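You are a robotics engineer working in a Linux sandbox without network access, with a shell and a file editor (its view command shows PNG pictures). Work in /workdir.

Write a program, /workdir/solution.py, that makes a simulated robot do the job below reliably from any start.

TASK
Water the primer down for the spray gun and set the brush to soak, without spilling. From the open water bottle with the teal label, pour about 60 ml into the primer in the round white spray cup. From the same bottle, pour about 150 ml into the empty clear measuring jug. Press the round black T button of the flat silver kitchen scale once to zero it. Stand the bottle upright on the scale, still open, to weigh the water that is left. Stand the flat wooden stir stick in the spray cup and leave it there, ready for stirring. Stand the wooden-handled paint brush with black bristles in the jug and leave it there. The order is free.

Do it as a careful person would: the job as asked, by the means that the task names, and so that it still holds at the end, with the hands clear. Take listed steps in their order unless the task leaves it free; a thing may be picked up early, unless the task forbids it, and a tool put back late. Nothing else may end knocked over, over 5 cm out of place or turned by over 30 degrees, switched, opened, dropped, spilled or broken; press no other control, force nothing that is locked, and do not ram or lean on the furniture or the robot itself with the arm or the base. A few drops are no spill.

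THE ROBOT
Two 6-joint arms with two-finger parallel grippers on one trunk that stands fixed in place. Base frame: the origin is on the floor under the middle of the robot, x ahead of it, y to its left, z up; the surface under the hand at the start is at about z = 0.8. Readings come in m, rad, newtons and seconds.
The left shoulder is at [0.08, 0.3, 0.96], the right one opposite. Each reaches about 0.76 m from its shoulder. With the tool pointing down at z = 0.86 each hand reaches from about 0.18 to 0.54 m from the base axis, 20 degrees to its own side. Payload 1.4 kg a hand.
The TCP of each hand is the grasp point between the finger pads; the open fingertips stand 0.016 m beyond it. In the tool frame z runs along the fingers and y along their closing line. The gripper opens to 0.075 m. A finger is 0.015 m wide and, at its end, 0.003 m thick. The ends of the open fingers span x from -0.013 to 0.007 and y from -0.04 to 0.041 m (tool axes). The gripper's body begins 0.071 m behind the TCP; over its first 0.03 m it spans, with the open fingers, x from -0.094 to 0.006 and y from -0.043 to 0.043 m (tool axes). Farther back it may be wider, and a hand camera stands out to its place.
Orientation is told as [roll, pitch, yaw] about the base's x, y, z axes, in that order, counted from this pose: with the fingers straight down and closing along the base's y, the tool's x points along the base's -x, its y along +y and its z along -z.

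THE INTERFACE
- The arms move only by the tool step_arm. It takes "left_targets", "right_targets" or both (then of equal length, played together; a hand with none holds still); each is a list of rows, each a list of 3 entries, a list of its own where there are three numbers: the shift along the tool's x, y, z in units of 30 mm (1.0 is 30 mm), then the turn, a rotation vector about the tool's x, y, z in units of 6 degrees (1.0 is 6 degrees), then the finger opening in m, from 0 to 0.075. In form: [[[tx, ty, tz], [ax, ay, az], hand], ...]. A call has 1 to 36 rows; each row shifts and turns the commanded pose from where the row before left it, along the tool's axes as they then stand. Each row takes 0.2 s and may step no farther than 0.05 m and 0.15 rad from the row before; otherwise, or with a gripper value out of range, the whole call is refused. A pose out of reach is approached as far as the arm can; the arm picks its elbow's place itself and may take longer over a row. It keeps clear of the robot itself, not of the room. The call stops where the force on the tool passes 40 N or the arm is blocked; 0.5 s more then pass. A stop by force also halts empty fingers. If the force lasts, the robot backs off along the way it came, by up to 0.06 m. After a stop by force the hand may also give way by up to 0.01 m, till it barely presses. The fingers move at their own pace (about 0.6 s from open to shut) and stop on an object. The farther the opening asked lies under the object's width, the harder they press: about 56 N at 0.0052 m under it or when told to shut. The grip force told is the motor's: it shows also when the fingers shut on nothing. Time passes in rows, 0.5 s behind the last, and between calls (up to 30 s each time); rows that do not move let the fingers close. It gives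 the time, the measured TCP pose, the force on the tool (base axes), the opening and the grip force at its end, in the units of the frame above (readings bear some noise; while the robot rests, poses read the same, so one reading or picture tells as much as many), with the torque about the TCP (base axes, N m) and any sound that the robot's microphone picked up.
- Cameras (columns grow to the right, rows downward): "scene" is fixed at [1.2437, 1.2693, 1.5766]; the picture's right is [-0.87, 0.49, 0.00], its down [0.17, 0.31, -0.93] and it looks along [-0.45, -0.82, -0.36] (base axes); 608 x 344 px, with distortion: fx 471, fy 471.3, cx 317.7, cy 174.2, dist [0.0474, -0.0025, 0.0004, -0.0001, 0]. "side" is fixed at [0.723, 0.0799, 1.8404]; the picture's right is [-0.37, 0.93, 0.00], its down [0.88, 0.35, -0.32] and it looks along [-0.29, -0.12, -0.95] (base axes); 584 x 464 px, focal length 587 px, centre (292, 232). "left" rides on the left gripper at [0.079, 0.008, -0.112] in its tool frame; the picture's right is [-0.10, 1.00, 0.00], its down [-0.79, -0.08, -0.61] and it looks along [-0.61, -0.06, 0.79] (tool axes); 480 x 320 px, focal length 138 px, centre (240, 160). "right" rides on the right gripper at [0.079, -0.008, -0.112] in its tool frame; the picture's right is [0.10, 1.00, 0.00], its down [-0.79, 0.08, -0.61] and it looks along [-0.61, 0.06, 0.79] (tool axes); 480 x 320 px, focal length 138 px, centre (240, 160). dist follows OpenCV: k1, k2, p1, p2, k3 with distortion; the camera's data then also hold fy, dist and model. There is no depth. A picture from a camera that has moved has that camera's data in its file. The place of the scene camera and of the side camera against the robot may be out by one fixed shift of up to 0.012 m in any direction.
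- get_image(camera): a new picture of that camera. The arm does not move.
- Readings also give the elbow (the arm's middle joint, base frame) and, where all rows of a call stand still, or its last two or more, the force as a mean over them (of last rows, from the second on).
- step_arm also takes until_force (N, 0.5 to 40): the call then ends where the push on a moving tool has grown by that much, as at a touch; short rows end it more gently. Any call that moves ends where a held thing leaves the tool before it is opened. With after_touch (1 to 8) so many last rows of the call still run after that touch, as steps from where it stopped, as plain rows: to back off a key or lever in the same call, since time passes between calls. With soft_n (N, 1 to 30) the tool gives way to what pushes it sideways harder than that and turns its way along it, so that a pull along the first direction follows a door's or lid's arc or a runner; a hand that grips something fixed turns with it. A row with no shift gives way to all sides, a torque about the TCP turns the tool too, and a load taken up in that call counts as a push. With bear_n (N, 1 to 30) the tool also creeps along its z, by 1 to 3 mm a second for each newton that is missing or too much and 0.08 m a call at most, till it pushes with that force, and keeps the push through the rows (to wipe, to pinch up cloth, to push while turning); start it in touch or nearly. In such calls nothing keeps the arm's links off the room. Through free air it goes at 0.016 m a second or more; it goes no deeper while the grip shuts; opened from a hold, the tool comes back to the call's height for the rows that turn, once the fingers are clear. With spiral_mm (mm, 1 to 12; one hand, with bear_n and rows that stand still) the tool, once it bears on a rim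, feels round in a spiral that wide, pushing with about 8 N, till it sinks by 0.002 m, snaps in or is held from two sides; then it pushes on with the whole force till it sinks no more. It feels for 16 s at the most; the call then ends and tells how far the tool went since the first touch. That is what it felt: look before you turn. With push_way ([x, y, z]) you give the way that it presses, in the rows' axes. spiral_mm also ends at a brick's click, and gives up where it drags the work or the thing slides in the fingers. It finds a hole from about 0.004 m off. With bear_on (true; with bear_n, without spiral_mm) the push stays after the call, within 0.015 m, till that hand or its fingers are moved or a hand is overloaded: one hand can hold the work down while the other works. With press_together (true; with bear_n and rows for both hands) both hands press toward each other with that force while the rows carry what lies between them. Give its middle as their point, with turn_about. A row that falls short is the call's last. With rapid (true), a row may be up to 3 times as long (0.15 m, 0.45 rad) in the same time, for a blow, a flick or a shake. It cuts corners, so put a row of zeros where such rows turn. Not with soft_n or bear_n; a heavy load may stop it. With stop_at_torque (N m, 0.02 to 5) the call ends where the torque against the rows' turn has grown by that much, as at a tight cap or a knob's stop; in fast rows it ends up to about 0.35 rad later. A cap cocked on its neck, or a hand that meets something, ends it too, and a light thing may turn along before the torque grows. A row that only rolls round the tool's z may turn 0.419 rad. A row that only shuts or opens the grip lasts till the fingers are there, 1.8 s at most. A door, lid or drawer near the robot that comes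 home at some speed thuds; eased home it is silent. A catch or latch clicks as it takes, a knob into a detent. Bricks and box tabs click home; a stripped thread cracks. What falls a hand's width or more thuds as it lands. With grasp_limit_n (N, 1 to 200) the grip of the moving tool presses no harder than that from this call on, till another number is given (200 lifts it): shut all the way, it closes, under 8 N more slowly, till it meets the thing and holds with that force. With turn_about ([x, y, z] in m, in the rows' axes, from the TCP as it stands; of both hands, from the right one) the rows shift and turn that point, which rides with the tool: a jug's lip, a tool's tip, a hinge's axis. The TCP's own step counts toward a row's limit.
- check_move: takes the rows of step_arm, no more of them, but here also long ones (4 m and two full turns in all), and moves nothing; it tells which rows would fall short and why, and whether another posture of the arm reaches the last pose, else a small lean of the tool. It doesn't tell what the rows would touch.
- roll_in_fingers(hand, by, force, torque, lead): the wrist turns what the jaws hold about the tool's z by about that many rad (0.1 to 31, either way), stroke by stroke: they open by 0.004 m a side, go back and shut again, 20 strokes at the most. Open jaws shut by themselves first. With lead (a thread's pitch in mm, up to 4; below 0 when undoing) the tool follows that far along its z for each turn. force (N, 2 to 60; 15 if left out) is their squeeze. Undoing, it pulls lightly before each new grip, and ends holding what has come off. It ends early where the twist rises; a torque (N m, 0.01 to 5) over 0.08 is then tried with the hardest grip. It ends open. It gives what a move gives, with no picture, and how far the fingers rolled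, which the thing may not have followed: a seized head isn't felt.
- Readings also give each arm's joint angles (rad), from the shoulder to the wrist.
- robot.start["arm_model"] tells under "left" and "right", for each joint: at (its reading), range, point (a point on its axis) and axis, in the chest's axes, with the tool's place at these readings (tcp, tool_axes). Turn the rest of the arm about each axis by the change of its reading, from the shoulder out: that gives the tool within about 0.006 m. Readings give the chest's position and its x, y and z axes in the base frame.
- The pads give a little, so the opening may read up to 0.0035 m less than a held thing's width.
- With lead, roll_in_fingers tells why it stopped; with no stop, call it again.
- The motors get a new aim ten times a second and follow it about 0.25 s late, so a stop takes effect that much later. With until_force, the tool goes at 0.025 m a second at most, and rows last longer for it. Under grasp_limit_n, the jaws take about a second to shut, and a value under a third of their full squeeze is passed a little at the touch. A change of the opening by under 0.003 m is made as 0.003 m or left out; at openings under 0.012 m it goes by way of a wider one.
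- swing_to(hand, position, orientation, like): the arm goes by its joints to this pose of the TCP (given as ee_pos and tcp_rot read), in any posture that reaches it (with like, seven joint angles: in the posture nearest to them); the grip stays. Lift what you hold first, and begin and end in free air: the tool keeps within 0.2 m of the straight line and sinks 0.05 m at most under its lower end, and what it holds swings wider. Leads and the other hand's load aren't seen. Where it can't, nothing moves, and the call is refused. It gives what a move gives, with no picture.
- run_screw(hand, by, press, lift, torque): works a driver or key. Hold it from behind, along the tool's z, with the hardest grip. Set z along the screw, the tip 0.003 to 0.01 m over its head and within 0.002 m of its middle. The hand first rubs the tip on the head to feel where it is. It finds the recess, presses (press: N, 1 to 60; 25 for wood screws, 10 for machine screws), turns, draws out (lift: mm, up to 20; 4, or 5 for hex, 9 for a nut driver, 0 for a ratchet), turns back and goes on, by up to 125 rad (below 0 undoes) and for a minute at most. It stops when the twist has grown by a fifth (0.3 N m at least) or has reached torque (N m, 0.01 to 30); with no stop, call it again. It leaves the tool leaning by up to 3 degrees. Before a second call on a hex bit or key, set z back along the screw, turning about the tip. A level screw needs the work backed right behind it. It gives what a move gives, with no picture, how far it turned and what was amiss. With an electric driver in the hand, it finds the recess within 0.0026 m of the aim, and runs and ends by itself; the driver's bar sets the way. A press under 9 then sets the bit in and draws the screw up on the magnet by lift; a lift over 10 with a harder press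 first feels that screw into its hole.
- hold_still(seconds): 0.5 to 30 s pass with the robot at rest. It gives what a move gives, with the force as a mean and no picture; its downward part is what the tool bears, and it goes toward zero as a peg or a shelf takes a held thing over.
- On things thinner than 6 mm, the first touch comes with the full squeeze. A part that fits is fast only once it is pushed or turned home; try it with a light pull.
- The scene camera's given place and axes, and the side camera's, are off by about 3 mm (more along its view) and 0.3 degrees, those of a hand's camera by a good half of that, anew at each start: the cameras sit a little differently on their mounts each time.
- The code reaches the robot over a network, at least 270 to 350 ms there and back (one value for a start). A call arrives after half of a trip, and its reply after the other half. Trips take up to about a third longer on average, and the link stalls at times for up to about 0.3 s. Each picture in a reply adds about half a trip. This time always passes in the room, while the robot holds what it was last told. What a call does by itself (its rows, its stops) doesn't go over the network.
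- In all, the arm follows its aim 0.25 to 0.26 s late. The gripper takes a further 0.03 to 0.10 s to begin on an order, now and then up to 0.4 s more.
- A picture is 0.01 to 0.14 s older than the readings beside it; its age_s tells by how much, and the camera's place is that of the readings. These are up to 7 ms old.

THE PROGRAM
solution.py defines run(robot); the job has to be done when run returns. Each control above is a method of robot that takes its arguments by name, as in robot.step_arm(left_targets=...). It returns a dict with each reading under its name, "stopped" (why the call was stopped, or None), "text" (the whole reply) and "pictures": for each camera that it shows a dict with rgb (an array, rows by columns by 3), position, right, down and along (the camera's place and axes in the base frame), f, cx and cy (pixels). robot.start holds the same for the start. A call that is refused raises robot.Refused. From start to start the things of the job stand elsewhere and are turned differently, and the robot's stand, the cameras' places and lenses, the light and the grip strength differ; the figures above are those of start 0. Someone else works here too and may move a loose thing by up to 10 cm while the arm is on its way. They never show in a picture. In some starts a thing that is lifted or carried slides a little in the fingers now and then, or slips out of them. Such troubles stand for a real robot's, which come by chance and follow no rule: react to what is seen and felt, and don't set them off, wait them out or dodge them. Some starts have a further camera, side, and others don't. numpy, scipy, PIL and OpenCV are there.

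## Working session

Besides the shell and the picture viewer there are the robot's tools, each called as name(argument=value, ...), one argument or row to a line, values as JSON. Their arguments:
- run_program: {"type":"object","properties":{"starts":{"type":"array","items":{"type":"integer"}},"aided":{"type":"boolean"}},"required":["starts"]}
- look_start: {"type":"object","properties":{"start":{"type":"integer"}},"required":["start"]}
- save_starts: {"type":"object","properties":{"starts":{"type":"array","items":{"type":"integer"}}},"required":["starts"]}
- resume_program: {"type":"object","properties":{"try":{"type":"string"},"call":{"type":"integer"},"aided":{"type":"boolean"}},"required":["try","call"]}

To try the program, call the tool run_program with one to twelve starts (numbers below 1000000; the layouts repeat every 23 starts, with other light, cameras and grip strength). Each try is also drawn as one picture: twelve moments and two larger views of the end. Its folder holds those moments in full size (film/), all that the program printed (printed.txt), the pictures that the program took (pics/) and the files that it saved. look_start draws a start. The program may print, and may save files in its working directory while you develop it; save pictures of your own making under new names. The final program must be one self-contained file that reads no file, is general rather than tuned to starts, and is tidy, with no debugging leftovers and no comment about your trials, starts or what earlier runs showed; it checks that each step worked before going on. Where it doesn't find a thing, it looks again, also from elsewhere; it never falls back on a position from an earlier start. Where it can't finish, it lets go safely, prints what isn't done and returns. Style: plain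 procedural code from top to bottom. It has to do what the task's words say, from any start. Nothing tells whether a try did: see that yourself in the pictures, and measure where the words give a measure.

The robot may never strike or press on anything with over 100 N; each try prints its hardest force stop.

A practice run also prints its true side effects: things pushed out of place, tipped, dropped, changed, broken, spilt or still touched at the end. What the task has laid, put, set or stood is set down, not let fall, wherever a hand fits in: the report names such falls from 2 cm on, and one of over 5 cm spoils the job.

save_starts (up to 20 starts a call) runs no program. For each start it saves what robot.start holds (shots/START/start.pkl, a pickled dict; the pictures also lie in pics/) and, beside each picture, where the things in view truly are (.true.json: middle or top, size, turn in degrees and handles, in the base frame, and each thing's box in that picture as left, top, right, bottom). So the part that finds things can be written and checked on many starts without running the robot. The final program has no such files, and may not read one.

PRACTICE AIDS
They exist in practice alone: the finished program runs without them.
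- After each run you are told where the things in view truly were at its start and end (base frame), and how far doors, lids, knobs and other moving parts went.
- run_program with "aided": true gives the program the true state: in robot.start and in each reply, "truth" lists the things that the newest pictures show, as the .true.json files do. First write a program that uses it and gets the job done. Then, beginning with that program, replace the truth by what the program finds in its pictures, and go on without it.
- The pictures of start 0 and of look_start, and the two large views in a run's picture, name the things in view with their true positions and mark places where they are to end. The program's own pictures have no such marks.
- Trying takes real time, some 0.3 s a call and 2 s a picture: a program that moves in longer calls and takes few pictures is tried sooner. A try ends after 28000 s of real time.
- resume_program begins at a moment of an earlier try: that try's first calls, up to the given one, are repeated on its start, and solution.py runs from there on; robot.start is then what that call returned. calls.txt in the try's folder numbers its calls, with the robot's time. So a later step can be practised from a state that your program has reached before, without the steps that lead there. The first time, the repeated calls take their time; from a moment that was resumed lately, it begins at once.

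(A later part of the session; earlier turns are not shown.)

```bash
cd /workdir && cat src/a_head.py src/b_arm.py
```

```text
"""Water the primer down, fill the jug, weigh the bottle, stand the stick and the brush.

The things are found by fitting their known outlines to the pictures. The kitchen scale
measures the pours: the bottle is weighed before and after each one, and topped up from below.
Poses are 4 x 4 matrices in the base frame; a thing's own frame has its origin under its middle.
"""
import time

import cv2
import numpy as np
from scipy.ndimage import distance_transform_edt, gaussian_filter1d
from scipy.spatial.transform import Rotation

TABLE = 0.8
HANDS = ("left", "right")
DEG = np.pi / 180
UP = np.array([0, 0, 1.0])
S = {}  # what is known of the robot and the room during one run


class Trouble(Exception):
    """A step could not be done."""


# ---------------------------------------------------------------- poses

def stack(*parts):
    return np.stack(np.broadcast_arrays(*parts), -1).astype(float)


def shift(x=0.0, y=0.0, z=0.0):
    offset = stack(x, y, z)
    T = np.tile(np.eye(4), offset.shape[:-1] + (1, 1))
    T[..., :3, 3] = offset
    return T


def turn(x=0.0, y=0.0, z=0.0):
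    vector = stack(x, y, z)
    T = np.tile(np.eye(4), vector.shape[:-1] + (1, 1))
    T[..., :3, :3] = Rotation.from_rotvec(vector.reshape(-1, 3)).as_matrix().reshape(vector.shape + (3,))
    return T


def twist(d):
    """The pose for three shifts and a rotation vector."""
    d = np.moveaxis(np.asarray(d, float), -1, 0)
    return shift(*d[:3]) @ turn(*d[3:])


def untwist(T):
    return np.r_[T[:3, 3], Rotation.from_matrix(T[:3, :3]).as_rotvec()]


inv = np.linalg.inv


def norm(v):
    return np.linalg.norm(v, axis=-1)


def carry(T, points):
    """Points given in the frame T, in the frame that T is given in."""
    return np.asarray(points) @ np.swapaxes(T[..., :3, :3], -1, -2) + T[..., None, :3, 3]


def heading(T):
    return np.arctan2(T[1, 0], T[0, 0])


def aim(yaw, pitch):
    """The tool pointing towards yaw, pitch below the horizon, with its camera underneath."""
    return turn(z=yaw) @ turn(y=np.pi / 2 + np.asarray(pitch))


def between(A, B, parts):
    return A @ twist(np.multiply.outer(parts, untwist(inv(A) @ B)))




# ---------------------------------------------------------------- the arms

SHOULDER = {"left": (.06, .3, .96), "right": (.06, -.3, .96)}
OFFSET, UPPER, FORE, WRIST, CROOK = .02, .264, .2522, .0738, .2402
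HUB = np.array([-.0427, 0, -.167])  # where the last two axes cross, in the tool's frame
LOW = np.array([-2.5, -1.536, .24, -1.536, -1.536, -2.059])
HIGH = np.array([2.5, 2.059, 3.054, 1.536, 1.536, 2.059])
STIFFNESS = np.array([80, 78, 85, 10, 10, 10])  # N m per rad
FRICTION = np.array([4, 13, 10, 12, 6, 5]) / 1000  # how far each joint trails its command
DOWN = np.diag([-1.0, 1, -1, 1])
WIDE, TIP = .075, .016


def links(hand, q):
    """The frames of upper arm, forearm, wrist and tool at these joint angles."""
    pan, lift, elbow, bend, side, roll = np.moveaxis(q, -1, 0)
    upper = shift(*SHOULDER[hand]) @ turn(z=pan) @ shift(x=OFFSET) @ turn(y=lift)
    fore = upper @ shift(z=UPPER) @ turn(y=elbow - CROOK)
    wrist = fore @ shift(z=FORE) @ turn(y=bend + CROOK)
    return upper, fore, wrist, wrist @ shift(z=WRIST) @ turn(x=-side) @ turn(z=roll) @ shift(*-HUB)


def solve(hand, T):
    """The joint angles for a tool pose; beyond reach the elbow's falls below its range."""
    hub = T[..., :3, 3] + T[..., :3, :3] @ HUB - SHOULDER[hand]
    pan = np.arctan2(hub[..., 1], hub[..., 0])
    axes = turn(z=-pan) @ T
    slope = (np.arctan2(axes[..., 0, 2], axes[..., 2, 2]) + 1) % (2 * np.pi) - 1
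    axes = turn(y=-slope) @ axes
    out = np.hypot(hub[..., 0], hub[..., 1]) - OFFSET - WRIST * np.sin(slope)
    up = hub[..., 2] - WRIST * np.cos(slope)
    cosine = (out ** 2 + up ** 2 - UPPER ** 2 - FORE ** 2) / (2 * UPPER * FORE)
    elbow = np.arccos(np.clip(cosine, -1, 1))
    lift = np.arctan2(out, up) - np.arctan2(FORE * np.sin(elbow), UPPER + FORE * np.cos(elbow))
    return stack(pan, lift, elbow + CROOK - np.maximum(cosine - 1, 0), slope - lift - elbow - CROOK,
                 np.arctan2(axes[..., 1, 2], axes[..., 2, 2]), np.arctan2(-axes[..., 0, 1], axes[..., 0, 0]))


def reading(hand):
    T = shift(*S["last"][hand + "_ee_pos"])
    T[:3, :3] = Rotation.from_euler("xyz", S["last"][hand + "_tcp_rot"]).as_matrix()
    return T @ DOWN


def tool(hand, q=None):
    """Where the tool really is, now or at the motors' angles q, by what the cameras have shown."""
    q = solve(hand, reading(hand)) if q is None else q
    return shift(*S[hand]["offset"]) @ links(hand, q + S[hand]["skew"])[-1]


def target(hand):
    return tool(hand, S[hand]["q"])


def angles(hand, T):
    return solve(hand, shift(*-S[hand]["offset"]) @ T) - S[hand]["skew"]


def opening(hand):
    return S["last"][hand + "_opening"]


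def beads(start, end, radius, count):
    """A row of spheres, each as x, y, z and radius."""
    return np.c_[np.linspace(start, end, count), np.full(count, radius)]


def placed(T, spheres):
    centres = carry(T, spheres[:, :3])
    return np.concatenate([centres, np.broadcast_to(spheres[:, 3:], centres.shape[:-1] + (1,))], -1)


def gripper(gap):
    """Spheres that fill the fingers, their rack, the motor and the camera."""
    parts = [beads((-.043, 0, -.1), (-.043, 0, -.17), .031, 3), beads((0, 0, -.12), (.07, 0, -.12), .013, 4),
             beads((.084, -.008, -.12), (.084, .008, -.12), .018, 2)]
    for side in (-1, 0, 1):
        parts.append(beads((-.08, .03 * side, -.072), (-.008, .03 * side, -.072), .017, 4))
    for side in (-1, 1):
        corner = side * (gap / 2 + .023)
        parts.append(beads((-.085, corner, -.054), (.006, corner, -.054), .007, 4))
        for part, count in ((.04, 3), (.2, 3), (.4, 4), (.62, 4), (.88, 4)):
            radius = .003 + .011 * part
            y, z = side * (gap / 2 + radius), TIP - .071 * part
            parts.append(beads((-.012 - .088 * part + radius, y, z), (.008 - radius, y, z), radius, count))
    return np.vstack(parts)


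def body(hand, T, gap):
    """Spheres that fill an arm whose tool is at T."""
    upper, fore, wrist, _ = links(hand, solve(hand, T))
    return np.concatenate([
        placed(upper, beads((0, 0, 0), (0, 0, UPPER), .04, 6)),
        placed(fore, beads((-.055, 0, .02), (0, 0, FORE), .044, 6)),
        placed(wrist, beads((0, 0, WRIST), (-.075, 0, WRIST), .042, 3)),
        placed(T, gripper(gap))], -2)


def lead(hand, q):
    """How far the command has to be ahead of the joints, for their friction and the load's sag."""
    arm = S[hand]
    centre = arm["grip"] @ (0, 0, .07, 1)
    heights = links(hand, q + 1e-4 * np.eye(7)[:, :6])[-1][:, 2] @ centre
    return arm["way"] * FRICTION + (heights[:6] - heights[6]) / 1e-4 * arm["load"] / STIFFNESS


def adopt(hand):
    """Take the arm's command to be where it stands."""
    arm = S[hand]
    arm["q"] = solve(hand, reading(hand))
    arm["command"] = links(hand, arm["q"] + lead(hand, arm["q"]))[-1]


def follow(hand, path, gap=None, load=None, **options):
    """Play joint angles, one row each, while the load borne changes evenly to the one given."""
    arm, rows = S[hand], []
    if (path < LOW - .02).any() or (path > HIGH + .02).any():
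        raise Trouble("the arm cannot reach there")
    arm["gap"] = arm["gap"] if gap is None else gap
    loads = np.linspace(arm["load"], arm["load"] if load is None else load, len(path) + 1)[1:]
    for q, arm["load"] in zip(path, loads):
        arm["way"] = np.clip(arm["way"] + np.clip((q - arm["q"]) / .003, -.7, .7), -1, 1)
        arm["q"] = q
        step = untwist(inv(arm["command"]) @ links(hand, np.clip(q + lead(hand, q), LOW + .003, HIGH - .003))[-1])
        count = int(max(norm(step[:3]) / .048, norm(step[3:]) / .145)) + 1
        step /= count
        arm["command"] = arm["command"] @ np.linalg.matrix_power(twist(step), count)
        rows += count * [[(step[:3] / .03).tolist(), (step[3:] / (6 * DEG)).tolist(), float(arm["gap"])]]
    for first in range(0, len(rows), 36):
        S["last"] = S["robot"].step_arm(**{hand + "_targets": rows[first:first + 36]}, **options)
        if S["last"]["stopped"]:
            if "left the tool" in S["last"]["stopped"]:
                arm.update(holds=None, load=0.0)
            adopt(hand)
            raise Trouble("the arm was stopped: " + S["last"]["stopped"])


def paced(hand, path, speed):
    """Rows along a path of joint angles, easing in and out; speed is in metres per row."""
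    steps = np.diff(links(hand, path)[-1], axis=0)
    run = np.r_[0, np.cumsum(np.maximum(norm(steps[:, :3, 3]), .3 * norm(steps[:, :3, :3]).max(1)) + 1e-9)]
    part = np.linspace(0, 1, int(1.5 * run[-1] / speed) + 4)[1:]
    return stack(*(np.interp(run[-1] * part ** 2 * (3 - 2 * part), run, joint) for joint in path.T))


def glide(hand, goal, speed=.015, **options):
    """Move the tool in a straight line."""
    line = between(target(hand), goal, np.linspace(0, 1, 20))
    follow(hand, paced(hand, angles(hand, line), speed), **options)


def stay(hand, rows, **options):
    follow(hand, np.tile(S[hand]["q"], (rows, 1)), **options)
```

```bash
cd /workdir && cat src/c_see.py src/d_reg.py
```

```text
# ---------------------------------------------------------------- the things' shapes

# Round things as (height, radius), flat ones as (place along the length, half width).
PROFILE = {
    "bottle": np.array([[0, .026], [.008, .0305], [.04, .0305], [.058, .028], [.076, .0305], [.125, .0305],
                        [.14, .030], [.155, .0268], [.17, .0195], [.181, .013], [.199, .013]]),
    "cup": np.array([[0, .048], [.006, .058], [.016, .0635], [.032, .0655], [.055, .0635], [.075, .058],
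                     [.092, .050], [.105, .040], [.11, .038], [.119, .038]]),
    "jug": np.array([[0, .047], [.004, .049], [.145, .059]]),
    "stick": np.array([[-.1525, .014], [-.125, .014], [-.09, .0105], [-.055, .014], [.017, .014], [.1525, .014]]),
    "brush": np.array([[-.11, .005], [-.1, .0125], [-.08, .015], [-.06, .013], [-.035, .0095], [-.02, .012],
                       [0, .02], [.014, .0245], [.052, .0255], [.11, .0255]]),
}
ROUND = ("bottle", "cup", "jug")
THICK = {"stick": .0035, "brush": .016, "scale": .018}
LABEL = (.075, .12)
CUP_MOUTH = .031
DISPLAY, BUTTON, PAN = (0, -.086, .018), (.055, -.086, .020), (0, .018, .018)


def edge(points, look, gap=.006):
    """Probes along a line: place, direction, inward direction, and how the inside differs.

    look weighs (brighter, warmer, greener, any contrast); seen from above, the inside is on the left.
    """
    points = np.asarray(points, float)
    run = np.r_[0, np.cumsum(norm(np.diff(points, axis=0)))]
    knots = np.linspace(0, run[-1], max(2, round(run[-1] / gap)) + 1)
    ends = stack(*(np.interp(knots, run, axis) for axis in points.T))
    way = np.diff(ends, axis=0)
    inward = np.cross(UP, way)
    return np.c_[(ends[1:] + ends[:-1]) / 2, way, inward, np.tile(look, (len(way), 1))]


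def ring(radius, z, look, x=0, y=0, arc=(0, 2 * np.pi), gap=.005):
    a = np.linspace(*arc, 60)
    return edge(stack(x + radius * np.cos(a), y + radius * np.sin(a), z), look, gap=gap)


def box(x, y, half_x, half_y, z, look, gap=.006):
    corners = np.array([[-1, -1], [1, -1], [1, 1], [-1, 1], [-1, -1]]) * (half_x, half_y) + (x, y)
    return np.vstack([edge(stack(*corners[i:i + 2].T, z), look, gap=gap) for i in range(4)])


def flanks(profile, z, look):
    """Both long sides of a stretch of a flat thing."""
    x, half = profile.T
    return np.vstack([edge(stack(x, -half, z), look), edge(stack(x, half, z)[::-1], look)])


def silhouette(profile, eye, low, high, look):
    """The outline of a round thing between two heights, seen from eye in its own frame."""
    z = np.arange(low + .002, high, .004)
    below, radius, above = (np.interp(z + dz, *profile.T) for dz in (-.002, 0, .002))
    slope = (above - below) / .004
    cosine = (radius + slope * (eye[2] - z)) / (np.hypot(*eye[:2]) + 1e-9)
    z, radius, slope, cosine = (v[abs(cosine) < .98] for v in (z, radius, slope, cosine))
    probes = []
    for side in (-1, 1):
        a = np.arctan2(eye[1], eye[0]) + side * np.arccos(cosine)
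        place = stack(radius * np.cos(a), radius * np.sin(a), z)
        inward = stack(-np.cos(a), -np.sin(a), slope)
        way = np.cross(inward, place - eye)
        size = .004 / np.sqrt(1 - cosine ** 2) / norm(way)
        probes.append(np.c_[place, way * size[:, None], inward * .004, np.tile(look, (len(z), 1))])
    return np.vstack(probes)


def outline(name, eye=None):
    """The edges of a thing; without an eye, the level ones that show from above."""
    profile = PROFILE.get(name)
    if name == "stick":
        z, bare, white = THICK[name], np.array([.4, 0, 0, .6]), np.array([.7, -.3, 0, 0])
        if holder(name):  # in the air, it may be darker than what is behind it
            bare = white = np.array([0, 0, 0, 1])
        parts = [flanks(profile[:5], z, bare), flanks(profile[4:], z, white),
                 edge([(.1525, -.014, z), (.1525, .014, z)], 2 * white, gap=.004),
                 edge([(.017, .014, z), (.017, -.014, z)], (0, -1.5, 0, 0), gap=.004),
                 edge([(-.1525, .014, z), (-.1525, -.014, z)], 2 * bare, gap=.004)]
    elif name == "brush":
        z = .011
        parts = [flanks(profile[:8], z, (0, .2, 0, .8)), flanks(profile[7:9], z, (0, -.3, 0, .7)),
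                 flanks(profile[8:], z, (-1, 0, 0, 0)),
                 edge([(.11, -.025, z), (.11, .025, z)], (-1, 0, 0, 0)),
                 edge([(.052, .025, z), (.052, -.025, z)], (-1, 0, 0, 0)),
                 edge([(.014, .024, z), (.014, -.024, z)], (0, -1.5, 0, 0))]
    elif name == "scale":
        z = THICK[name]
        sides = box(0, 0, .085, .11, z, (0, 0, 0, .6), gap=.01)
        parts = [sides[(abs(sides[:, 0]) < .07) | (abs(sides[:, 1]) < .095)],
                 box(*DISPLAY[:2], .03, .012, z, (0, 0, 1, 0)),
                 ring(.009, z + .001, (-1.5, 0, 0, 0), *BUTTON[:2], gap=.004)]
    elif name == "cup":
        white = (.5, -.3, 0, .2)
        parts = [ring(CUP_MOUTH, .119, (-.6, 0, 0, .4))]
        if eye is None:
            parts.append(ring(.0655, .035, white))
        else:
            far = np.arctan2(eye[1], eye[0]) + np.pi
            parts += [silhouette(profile, eye, 0, .119, white), ring(.038, .119, white, arc=(far - 1.4, far + 1.4)),
                      ring(.061, .01, white, arc=(far + 2.2, far + 4.1))]
    elif name == "jug":
        parts = [ring(.059, .145, (-.5, 0, 0, .5)), ring(.046, .003, (.3, 0, 0, .4))]
        if eye is not None:
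            parts.append(silhouette(profile, eye, .004, .145, (-.2, 0, 0, .8)))
    else:
        teal, clear = (0, -1.3, .4, .3), (-.2, -.3, 0, .5)
        if eye is None:
            parts = [ring(.031, z, (-.4, -.6, 0, 0)) for z in (.06, .12)] + [ring(.0135, .19, (0, 0, 0, .5))]
        else:
            near = np.arctan2(eye[1], eye[0])
            if norm(eye) < .5:  # from close by, the glancing light eats the outermost rim
                profile = profile - (0, .0018)
            parts = [silhouette(profile, eye, *LABEL, teal), silhouette(profile, eye, .004, LABEL[0], clear),
                     silhouette(profile, eye, LABEL[1], .199, clear), ring(.013, .199, (0, 0, 0, .7), gap=.004),
                     ring(.028, .003, clear, arc=(near - 1.4, near + 1.4))]
            for z, way in zip(LABEL, (1, -1)):
                band = ring(.0305, z, teal, arc=(near - 1.2, near + 1.2))
                band[:, 6:9] = (0, 0, .004 * way)
                parts.append(band)
    return np.vstack(parts)


# ---------------------------------------------------------------- pictures

def blur(image, sigma):
    return cv2.GaussianBlur(image, (0, 0), sigma)


def pixels(view, points, T=None):
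    """Where points show in a picture; those behind the camera land far outside it."""
    T = view["T"] if T is None else T
    x, y, z = np.moveaxis((points - T[:3, 3]) @ T[:3, :3], -1, 0)
    x, y = x / np.maximum(z, 1e-4), y / np.maximum(z, 1e-4)
    if "dist" in view:
        k1, k2, p1, p2, k3 = view["dist"]
        r2 = np.minimum(x * x + y * y, 2)
        k = 1 + r2 * (k1 + r2 * (k2 + r2 * k3))
        x, y = x * k + 2 * p1 * x * y + p2 * (r2 + 2 * x * x), y * k + p1 * (r2 + 2 * y * y) + 2 * p2 * x * y
    uv = stack(view["f"] * x + view["cx"] - .5, view.get("fy", view["f"]) * y + view["cy"] - .5)
    return np.clip(uv, -9999, 9999)


def sample(image, uv):
    """The image's values at the pixels uv (rows by columns by 2), zero outside it."""
    return cv2.remap(image, np.ascontiguousarray(uv, np.float32), None, cv2.INTER_LINEAR)


def in_picture(view, uv):
    rows, columns = view["rgb"].shape[:2]
    return (uv[..., 0] > 1) & (uv[..., 0] < columns - 2) & (uv[..., 1] > 1) & (uv[..., 1] < rows - 2)


def contrasts(rgb, sigma=.9):
    """Locally normalised gradients: of brightness, warmth and greenness, and one without sign."""
    r, g, b = np.moveaxis(blur(np.log(rgb.astype(np.float32) + 10), sigma), -1, 0)
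    fields, unsigned = [], 0
    for channel, weight in (((r + g + b) / 3, .8), (r - b, .5), (g - (r + b) / 2, 0)):
        gy, gx = np.gradient(channel)
        power = gx * gx + gy * gy
        size = np.sqrt(.6 * power + blur(power, 3) + 2 * np.median(power[power > 0]))
        gx, gy = gx / size, gy / size
        fields += [gx, gy]
        unsigned = unsigned + weight * np.stack([gx * gx - gy * gy, 2 * gx * gy])
    return np.dstack(fields + list(unsigned))


def wanted(normal, look):
    """The weights of the contrast fields for edges with these inward normals and looks."""
    x, y = normal[..., 0], normal[..., 1]
    return np.repeat(look, 2, -1) * stack(x, y, x, y, x, y, x * x - y * y, 2 * x * y)


def hidden(view, points):
    """Which points lie behind the robot or what it holds."""
    spheres = np.vstack([view["robot"], *view["loads"]])
    centre, radius = spheres[:, :3] - view["T"][:3, 3], spheres[:, 3]
    rays = points - view["T"][:3, 3]
    along = rays @ centre.T / norm(rays)[:, None]
    across = norm(centre) ** 2 - along ** 2
    return ((across < (radius + .002) ** 2) & (along > .03) & (along < norm(rays)[:, None])).any(1)


REACH, GRAIN = 30, .5  # how far and how finely, in pixels, an edge is sought across its line


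def edge_scores(view, probes, T, frame):
    """For each visible probe: its score across the edge, its weight, and its motion with frame."""
    if "contrasts" not in view:
        view["contrasts"] = contrasts(view["rgb"])
    place, ahead, inside = (carry(T, probes[:, :3] + d) for d in (0, probes[:, 3:6], probes[:, 6:9]))
    uv = pixels(view, place)
    way = pixels(view, ahead) - uv
    normal = way[:, ::-1] * (1, -1) / (norm(way)[:, None] + 1e-9)
    normal *= np.sign(((pixels(view, inside) - uv) * normal).sum(1))[:, None]
    weight = np.minimum(norm(way) / 4, 1) * (in_picture(view, uv) & ~hidden(view, place))
    nudged = pixels(view, carry(frame @ twist(1e-4 * np.eye(6)) @ inv(frame), place))
    motion = ((nudged - uv) * normal).sum(-1).T / 1e-4
    across = uv[:, None] + np.arange(-REACH, REACH + GRAIN, GRAIN)[:, None] * normal[:, None]
    fields = np.dstack([sample(view["contrasts"][..., i:i + 4].copy(), across) for i in (0, 4)])
    score = (fields * wanted(normal, probes[:, 9:])[:, None]).sum(-1) * weight[:, None]
    seen = weight > 0
    return score[seen], (weight * abs(probes[:, 9:]).sum(1))[seen], motion[seen]


def fit(views, name, guess, spread, frame=None):
    """Move a thing from its guessed pose till its edges lie on those in the views.

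    spread is how far the guess may be off, as shifts and turns of frame (the thing's own by default).
    Gives the pose, how well the edges match (up to about 1), and how much of them was in view.
    """
    frame = guess if frame is None else frame
    spread, rng = np.asarray(spread, float), np.random.default_rng(0)
    best, width = np.zeros(6), np.eye(6)
    for _ in range(3):
        moved = frame @ twist(best * spread)
        T = moved @ inv(frame) @ guess
        parts = [edge_scores(v, outline(name, (inv(T) @ v["T"])[:3, 3]), T, moved) for v in views]
        score, weight, motion = (np.concatenate(p) for p in zip(*parts))
        if weight.sum() < 3:
            return guess, 0.0, 0.0
        motion, origin, index = motion * spread / GRAIN, best, np.arange(len(score))
        for _ in range(4):
            tries = np.vstack([best, rng.multivariate_normal(best, width, 1500)])
            offsets = (tries - origin) @ motion.T
            smooth = gaussian_filter1d(score, max(.5, .15 * np.median(offsets.std(0))), axis=1)
            column = np.clip(offsets + REACH / GRAIN, 0, score.shape[1] - 1.001)
            low, part = column.astype(int), column % 1
            match = (smooth[index, low] * (1 - part) + smooth[index, low + 1] * part).sum(1)
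            order = np.argsort((tries ** 2).sum(1) / 2 - match)
            best = tries[order[:5]].mean(0)
            away = tries[order[:60]] - best
            width = away.T @ away / len(away) + 1e-5 * np.eye(6)
    return frame @ twist(best * spread) @ inv(frame) @ guess, match[order[0]] / weight.sum(), weight.sum()


CELL = .002
BENCH = stack(*np.meshgrid(np.arange(.16, 1.04, CELL), np.arange(-.66, .7, CELL)), TABLE)


def candidates(view, name, count, allowed):
    """The likeliest poses of a thing on the allowed cells of the bench, from one picture."""
    probes, margin, maps = outline(name), 80, {}
    levels = {}
    for z in np.unique(probes[:, 2].round(2)):
        uv = pixels(view, BENCH + (0, 0, z))
        seen = cv2.erode(in_picture(view, uv).astype(np.uint8), np.ones((7, 7)))
        fields = contrasts(sample(view["rgb"], uv), 1.2) * seen[..., None]
        levels[z] = np.pad(fields, ((margin, margin), (margin, margin), (0, 0)))
    yaws = np.zeros(1) if name in ROUND else np.arange(0, 360, 2.5) * DEG
    rows, columns = BENCH.shape[:2]
    total = np.zeros((len(yaws),) + BENCH[::2, ::2].shape[:2], np.float32)
    for k, yaw in enumerate(yaws):
        cells = (carry(turn(z=yaw), probes[:, :3]) / CELL).round().astype(int) + margin
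        ways = ((np.arctan2(probes[:, 7], probes[:, 6]) + yaw) / (20 * DEG)).round() % 18
        for probe, (column, row, _), way in zip(probes, cells, ways):
            key = (probe[2].round(2), way, *probe[9:])
            if key not in maps:
                normal = np.array([np.cos(way * 20 * DEG), np.sin(way * 20 * DEG)])
                maps[key] = levels[key[0]] @ wanted(normal, probe[9:]).astype(np.float32)
            total[k] += maps[key][row:row + rows:2, column:column + columns:2]
    best, poses = np.where(allowed[::2, ::2], total.max(0), -1e9), []
    for _ in range(count):
        row, column = np.unravel_index(best.argmax(), best.shape)
        poses.append(shift(*BENCH[2 * row, 2 * column]) @ turn(z=yaws[total[:, row, column].argmax()]))
        best[max(row - 4, 0):row + 5, max(column - 4, 0):column + 5] = -1e9
    return poses


def on_bench(name, size):
    """The spread of a thing that lies or stands level."""
    return (size, size, 0, 0, 0, 0 if name in ROUND else 6 * size)




# ---------------------------------------------------------------- setting the cameras right

def view_of(camera, picture):
    """A picture with its camera's corrected pose and the robot as it stands."""
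    T = shift(*picture["position"])
    T[:3, :3] = Rotation.from_matrix(stack(picture["right"], picture["down"], picture["along"])).as_matrix()
    correction = tool(camera) @ inv(reading(camera)) if camera in HANDS else S["fixed"][camera]
    robot = np.vstack([body(hand, tool(hand), opening(hand)) for hand in HANDS])
    loads = [placed(tool(hand), load_of(hand)) for hand in HANDS if S[hand]["holds"]]
    return {**picture, "T": correction @ T, "robot": robot, "loads": loads}


def look(camera):
    return view_of(camera, S["robot"].get_image(camera=camera)["pictures"][camera])


def flatten(view, T):
    """The bench's brightness as a camera at T shows it, and where that is of use."""
    grey = view["rgb"].astype(np.float32).mean(2)
    if "plain" not in view:
        rows, columns = np.mgrid[2:len(grey):4, 2:len(grey.T):4]
        far = 3 * stack((columns - view["cx"]) / view["f"], (rows - view["cy"]) / view["f"], 1)
        free = ~hidden(view, carry(view["T"], far.reshape(-1, 3))).reshape(rows.shape)
        free = cv2.erode(cv2.resize(free.astype(np.uint8), grey.shape[::-1]), np.ones((9, 9)))
        lit = (grey > np.median(grey) / 3) & (grey < 252)
        view["plain"] = cv2.erode(free * lit, np.ones((3, 3)), borderValue=0)
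    uv, depth = pixels(view, BENCH, T), (BENCH - T[:3, 3]) @ T[:3, 2]
    sharp = depth ** 2 < .008 * view["f"] * (T[2, 3] - TABLE)
    return sample(blur(np.log(grey + 8), .5), uv), (sample(view["plain"], uv) * sharp).astype(np.float32)


def pattern(brightness, use, sigma):
    """The bench's grain at one scale, evened out for contrast."""
    def mean(image, width):
        return blur(image * use, width) / (blur(use, width) + 1e-4)
    band = mean(brightness, sigma) - mean(brightness, 3 * sigma)
    return np.clip(band / np.sqrt(mean(band ** 2, 5 * sigma) + .006 ** 2), -1.6, 1.6) * use


def register(view, pivot, reach, swing):
    """The correction that lays a picture's bench on the reference picture's, and how well it does.

    The camera may be shifted by about reach and turned about pivot by about swing.
    """
    rng, spread = np.random.default_rng(0), np.repeat([reach, swing], 3)
    best, match = np.zeros(6), 0.0

    def correction(d):
        return shift(*pivot) @ twist(d * spread) @ shift(*-pivot)

    for sigma in (3, 2, 1.2):
        T = correction(best) @ view["T"]
        brightness, use = flatten(view, T)
        shared = np.flatnonzero(use * S["bench"][1])
        if len(shared) < 1500:
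            return np.eye(4), 0.0
        odds = 1 / norm(BENCH.reshape(-1, 3)[shared] - T[:3, 3])
        chosen = rng.choice(shared, min(len(shared) // 2, 8000), replace=False, p=odds / odds.sum())
        points, seen = BENCH.reshape(-1, 3)[chosen], pattern(brightness, use, sigma)
        known = pattern(*S["bench"], sigma).ravel()[chosen]

        def shown(d, count=None):
            rays = carry(T @ inv(correction(d) @ view["T"]), points[:count]) - T[:3, 3]
            spots = T[:2, 3] + rays[..., :2] * (TABLE - T[2, 3]) / np.minimum(rays[..., 2:], -1e-3)
            return sample(seen, (spots - BENCH[0, 0, :2]) / CELL)

        starts, results = best[None], []
        if sigma == 3:
            starts = rng.normal(0, .7, (3000, 6))
            starts = starts[np.argsort(shown(starts, 700) @ -known[:700])[:6]]
        nudge = np.diag(np.repeat([.0005, .002], 3) / spread)
        for d in starts:
            for _ in range(10):
                values = shown(d + np.vstack([np.zeros(6), nudge, -nudge]))
                miss, slope = values[0] - known, (values[1:7] - values[7:]) / (2 * nudge.diagonal()[:, None])
                weighted = slope * (values[0] != 0) / (1 + (miss / .7) ** 2) ** 2 * .12 / sigma ** 2
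                d = d - np.linalg.solve(weighted @ slope.T + np.eye(6), 1.5 * weighted @ miss + d)
            results.append((values[0] @ known / (norm(values[0]) * norm(known) + 1e-9), d))
        match, best = max(results, key=lambda result: result[0])
    return correction(best), match


def calibrate(hand, view, read):
    """Learn from a hand's picture of the bench how its wrist and its place differ from the reading, read."""
    arm, q = S[hand], solve(hand, read)
    T = tool(hand, q)
    correction, match = register(view, T[:3, 3], *((.007, .012) if arm["sure"] else (.008, .07)))
    if match > (.3 if arm["sure"] else .17):
        T, view["T"] = correction @ T, correction @ view["T"]
        view["robot"] = placed(correction, view["robot"])
        bend, side, roll = Rotation.from_matrix((inv(links(hand, q)[1]) @ T)[:3, :3]).as_euler("YXZ")
        arm["skew"] = np.r_[q[:3], bend - CROOK, -side, roll] - q
        arm["offset"], arm["sure"] = (T - links(hand, q + arm["skew"])[-1])[:3, 3], True
```

```bash
cd /workdir && cat src/e_find.py src/f_plan.py
```

```text
# ---------------------------------------------------------------- finding the things

SURE = {"scale": .45, "bottle": .3, "cup": .36, "jug": .22, "stick": .6, "brush": .42}  # least match


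def holder(name):
    return next((hand for hand in HANDS if S[hand]["holds"] == name), None)


def fixed_views():
    return [look(camera) for camera in S["fixed"]]


def over_scale(T, middle, half):
    """Whether a pose lies over a rectangle of the scale."""
    return "scale" in S["things"] and (abs((inv(S["things"]["scale"]) @ T)[:2, 3] - middle) < half).all()


def fit_standing(views, name, guess, size):
    """Fit a thing that is on the bench. Wood grain can mimic the brush's outline, but not its black end."""
    pose, match, seen = fit(views, name, guess, on_bench(name, size))
    if name == "brush":
        spots, shades = carry(pose, stack(np.linspace(.065, .1, 8), 0, .011)), []
        for view in views:
            uv = pixels(view, spots)
            colours = sample(view["rgb"], uv[None])[0, in_picture(view, uv) & ~hidden(view, spots)]
            shades.extend(colours.mean(1) / np.median(view["rgb"]))
        if shades and np.percentile(shades, 25) > .55:
            match /= 2
    return pose, match, seen


def seek(views, name, near, radius):
    """Search for a thing within the arms' reach, if possible round a pose; gives its pose and match."""
    found = (None, 0.0)
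    allowed = np.min([norm(BENCH - SHOULDER[hand]) for hand in HANDS], 0) < (.84 if name in ROUND else .68)
    if near is not None:
        allowed &= norm(BENCH - near[:3, 3]) < radius
    for view in views:
        for guess in candidates(view, name, 3, allowed):
            if name == "bottle" and over_scale(guess, 0, HALF["scale"]):
                guess = shift(z=PAN[2]) @ guess
            pose, match, seen = fit_standing(views, name, guess, .005)
            if seen > 30 and match > found[1]:
                found = (pose, match)
        if found[1] > SURE[name]:
            break
    return found


def survey(views):
    """Bring the places of the things that stand about up to date; gives those that have moved."""
    moved = []
    for name in SURE:
        if name in S["filled"] or holder(name):
            continue
        known, match = S["things"].get(name), 0.0
        if known is not None:
            pose, match, seen = fit_standing(views, name, known, .004)
            if seen < 40:
                S["match"][name] = 0.0
                continue
        if match < max(SURE[name], .88 * S["match"].get(name, 0)):
            other, better = seek(views, name, known, .16)
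            if better > max(SURE[name], match + .04):
                pose, match = other, better
        S["match"][name] = match
        if match >= SURE[name]:
            S["things"][name] = pose
            if known is None or norm(pose[:3, 3] - known[:3, 3]) > .018:
                moved.append(name)
    return moved


# The display's signs as pen strokes: x and y by turns, in half millimetres, 22 to a digit.
STROKES = {
    "0": [11, 2, 5, 4, 4, 13, 6, 23, 11, 25, 16, 23, 18, 13, 17, 4, 11, 2],
    "1": [5, 6, 11, 2, 13, 2, 12, 25, 5, 25, 19, 25],
    "2": [4, 6, 6, 3, 11, 2, 16, 3, 17, 8, 16, 12, 7, 19, 3, 25, 19, 25],
    "3": [4, 5, 7, 3, 11, 2, 16, 3, 18, 7, 14, 13, 9, 13, 14, 13, 18, 18, 18, 23, 11, 25, 6, 24, 4, 21],
    "4": [15, 25, 16, 2, 14, 2, 1, 19, 20, 19],
    "5": [17, 2, 5, 2, 5, 13, 11, 11, 17, 13, 19, 18, 16, 24, 11, 25, 6, 24, 4, 22],
    "6": [17, 4, 12, 2, 6, 4, 3, 13, 5, 23, 11, 25, 17, 23, 18, 17, 15, 12, 11, 12, 5, 14],
    "7": [4, 2, 18, 2, 12, 12, 10, 18, 9, 25],
    "8": [11, 13, 6, 11, 4, 6, 7, 2, 15, 3, 18, 6, 16, 11, 5, 15, 3, 21, 6, 24, 11, 26, 17, 24, 18, 20, 17, 15, 11, 13],
    "9": [4, 23, 10, 25, 16, 23, 19, 14, 16, 4, 11, 2, 5, 4, 4, 10, 6, 15, 11, 16, 17, 12],
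    "g": [30, 11, 21, 8, 16, 10, 14, 17, 17, 24, 23, 25, 30, 21, 29, 8, 29, 28, 28, 32, 22, 34, 16, 32],
}


def numeral(grams):
    """How the scale's display shows a number of grams, at a quarter of a millimetre a pixel."""
    image, text = np.zeros((88, 216), np.float32), f"{grams}g"
    zoom = 2.03 if grams > 99 else 2.2
    for place, sign in enumerate(text):
        points = np.reshape(STROKES[sign], (-1, 2)) + (22 * place - 11 * len(text) - 6, -18)
        cv2.polylines(image, [np.int32(8 * (zoom * points + (106, 44)))], False, 1, 7, shift=3)
    return -blur(image, 3)


def read_display(view, scale):
    """The grams on the display of the scale at this pose, or None where they are not plain."""
    x, y = np.meshgrid(np.arange(-.04, .04, .00025), np.arange(.018, -.018, -.00025))
    grey = sample(view["rgb"], pixels(view, carry(scale, stack(x, y, 0) + DISPLAY))).mean(2).astype(np.float32)
    grey /= blur(cv2.dilate(grey, np.ones((25, 25))), 6) + 1
    numerals = [numeral(grams) for grams in range(600)]
    best = max(numerals, key=lambda image: cv2.matchTemplate(grey, image, cv2.TM_CCOEFF_NORMED).max())
    column, row = cv2.minMaxLoc(cv2.matchTemplate(grey, best, cv2.TM_CCOEFF_NORMED))[3]
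    try:
        _, warp = cv2.findTransformECC(best, grey, np.float32([[1, 0, column], [0, 1, row]]), cv2.MOTION_AFFINE)
    except cv2.error:
        return None
    text = cv2.warpAffine(grey, warp, best.shape[::-1], flags=cv2.INTER_LINEAR | cv2.WARP_INVERSE_MAP)
    matches = np.array([np.corrcoef(text.ravel(), image.ravel())[0, 1] for image in numerals])
    grams = int(matches.argmax())
    rival = matches[abs(np.arange(600) - grams) > 3].max()
    return grams if matches[grams] > max(.88, rival + .008) else None


# ---------------------------------------------------------------- keeping clear

def distance_table(profile):
    """The distance from a round thing, for each millimetre of radius and height."""
    radius, z = np.mgrid[:300, :400] / 1000
    inside = (z <= profile[-1, 0]) & (radius <= np.interp(z, *profile.T))
    return (distance_transform_edt(~inside) - distance_transform_edt(inside)) / 1000


TABLES = {name: distance_table(PROFILE[name]) for name in ROUND}
# A vessel with all the room that a flat thing may take while it leans in it.
FILLED = {"jug": distance_table(np.vstack([PROFILE["jug"], [[.17, .085], [.225, .06]]])),
          "cup": distance_table(np.vstack([PROFILE["cup"], [[.28, .1], [.31, .06]]]))}
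COLLAR = distance_table(np.array([[.135, .098], [.137, .07], [.145, .07]]))  # where the jug's handle may be
HALF = {"scale": (.085, .11), "stick": (.1525, .014), "brush": (.11, .0255)}


def room(name, spheres, table=None):
    """How far the nearest of some spheres stays from a thing."""
    x, y, z = np.moveaxis(carry(inv(S["things"][name]), spheres[..., :3]), -1, 0)
    if name in ROUND:
        if table is None:
            table = FILLED[name] if name in S["filled"].values() else TABLES[name]
        gaps = table[np.minimum(1000 * np.hypot(x, y), 299).astype(int), np.clip(1000 * z, 0, 399).astype(int)]
    else:
        middle = THICK[name] / 2
        gaps = norm(np.maximum(stack(abs(x) - HALF[name][0], abs(y) - HALF[name][1], abs(z - middle) - middle), 0))
    return (gaps - spheres[..., 3]).min(-1)


def filling(name):
    """Spheres that fill a thing that can be carried."""
    place, radius = PROFILE[name].T
    along = np.linspace(place[0] + .7 * radius[0], place[-1] - .7 * radius[-1], 12)
    size = np.interp(along, place, radius)
    return stack(0, 0, along, size) if name in ROUND else stack(along, 0, THICK[name] / 2, size)


FORBIDDEN = 100


def crowding(spare):
    """A cost that is zero above 1 and forbidding below 0."""
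    return np.maximum(1 - spare, 0) ** 2 + FORBIDDEN * (spare < 0) * (1 - spare)


def nearness(spheres, skip):
    """The cost of spheres that come near the bench or the things on it, other than those in skip."""
    gaps = [room(name, spheres) for name in S["things"] if name not in skip]
    if "bench" not in skip:
        gaps.append((spheres[..., 2] - spheres[..., 3]).min(-1) - TABLE)
    cost = 4 * crowding((np.array(gaps) - .002) / .03).sum(0)
    if "jug" in S["things"] and "jug" not in skip:
        cost = cost + 2 * np.maximum(1 - room("jug", spheres, COLLAR) / .02, 0) ** 2
    return cost


def risk(hand, T, gap, skip=(), load=None):
    """The cost of tool poses: joints near their limits, the arm or its load (spheres) near things."""
    spheres = body(hand, T, gap)
    if load is not None:
        spheres = np.concatenate([spheres, placed(T, load)], -2)
    q = np.stack([angles(hand, T), solve(hand, shift(*-S["origin"]) @ T)])  # as the motors and as the links lie
    spare = np.minimum(q - LOW, HIGH - q) / (.2, .2, .6, .2, .2, .2)
    spare[..., 2] *= abs(spare[..., 2])  # the reach to spare goes with the square of the elbow's bend
    spare[0, ..., 2] -= np.maximum(.7 * (spare[1] - spare[0])[..., 2] - .22, 0)  # where the two differ, it is unsteady
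    spare = np.minimum(spare[0] - (.03, .03, .22, .03, .03, .03), spare[1] - .15)
    return 3 * crowding(spare).sum(-1) + nearness(spheres, skip)


def cheapest(cost, *ranges, count=250):
    """The values within their ranges that cost least, by a narrowing random search, and that cost."""
    rng, (low, high) = np.random.default_rng(0), np.transpose(ranges)
    tries = np.vstack([(low + high) / 2, rng.uniform(low, high, (2 * count, len(low)))])
    for width in (.15, .1, .06, .035, .02, 0):
        costs = cost(*tries.T)
        elite = tries[np.argsort(costs)[:8]]
        tries = elite[np.arange(count) % 8] + rng.normal(size=(count, len(low))) * width * (high - low)
        tries = np.vstack([elite[:1], np.clip(tries, low, high)])
    return elite[0], costs.min()


def plan(what, cost, *ranges, **options):
    values, least = cheapest(cost, *ranges, **options)
    if least >= FORBIDDEN:
        raise Trouble("no room to " + what)
    return values


def load_of(hand):
    """The spheres of what a hand holds, in the tool's frame."""
    return placed(S[hand]["grip"], filling(S[hand]["holds"])) if S[hand]["holds"] else None


def tilt_of(T):
    return np.arccos(np.clip(T[..., 2, 2], -1, 1))


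def travel(hand, goal, gap=None):
    """Go through free air to a pose, bending the way round what stands in it."""
    arm = S[hand]
    start, end, part = arm["q"], angles(hand, goal), np.linspace(0, 1, 21)[:, None]
    waves = np.sin(np.pi * part * (1, 2, 3)) / (1, 2, 4)

    def ways(*bends):
        return start + part * (end - start) + waves @ stack(*bends).reshape(-1, 3, 6)

    def cost(*bends):
        T = tool(hand, ways(*bends))
        total = risk(hand, T[:, 1:-1], arm["gap"], (arm["holds"],), load_of(hand)).sum(1)
        if arm["holds"] == "bottle":
            tilt = tilt_of(T @ arm["grip"])
            below = placed(T[:, 1:-1] @ arm["grip"], np.array([[0, 0, 0, .026]]))  # room for it to slide
            total += np.minimum(nearness(below, ("bottle",)), 4).sum(1)
            total += crowding((np.maximum(tilt[:, 0], tilt[:, -1]) - tilt.max(1)) / .1 + 1)
        return total + (stack(*bends) ** 2).sum(-1)

    bends = np.zeros(18)
    if cost(*bends[:, None])[0] > .3:
        bends = plan("move the arm", cost, *18 * [(-.6, .6)], count=120)
    follow(hand, paced(hand, ways(*bends)[0], .025 if arm["holds"] else .04), gap)


def park(hand):
    """Take a hand out of the cameras' way."""
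    arm, side = S[hand], 1 if hand == "left" else -1
    if arm["holds"]:
        pose = shift(.45, side * .45, 1.1) @ aim(side * .4, .2)
    else:
        pose = shift(.29, side * .45, 1.05) @ aim(side * .6, 1.0)
    if norm(untwist(inv(pose) @ tool(hand))) < .1:
        return
    travel(hand, pose)
    command = arm["command"]
    S["last"] = S["robot"].swing_to(
        hand=hand, position=command[:3, 3].tolist(), like=list(S["last"][hand + "_joint angles"]),
        orientation=Rotation.from_matrix((command @ DOWN)[:3, :3]).as_euler("xyz").tolist())


def back_off(hand):
    """Draw a hand clear of what it was working at: an empty one backwards, a laden one upwards."""
    arm, start = S[hand], target(hand)

    def pose(back, up):
        return shift(z=up) @ start @ shift(z=-back)

    def cost(back, up):
        part = np.linspace(.25, 1, 4)[:, None]
        T = pose(part * back, part * up)
        return risk(hand, T, arm["gap"], (arm["holds"],), load_of(hand)).sum(0) + 10 * (back + up)

    way, _ = cheapest(cost, (0, 0 if arm["holds"] else .1), (0, .2))
    if way.sum() > .005:
        glide(hand, pose(*way))
```

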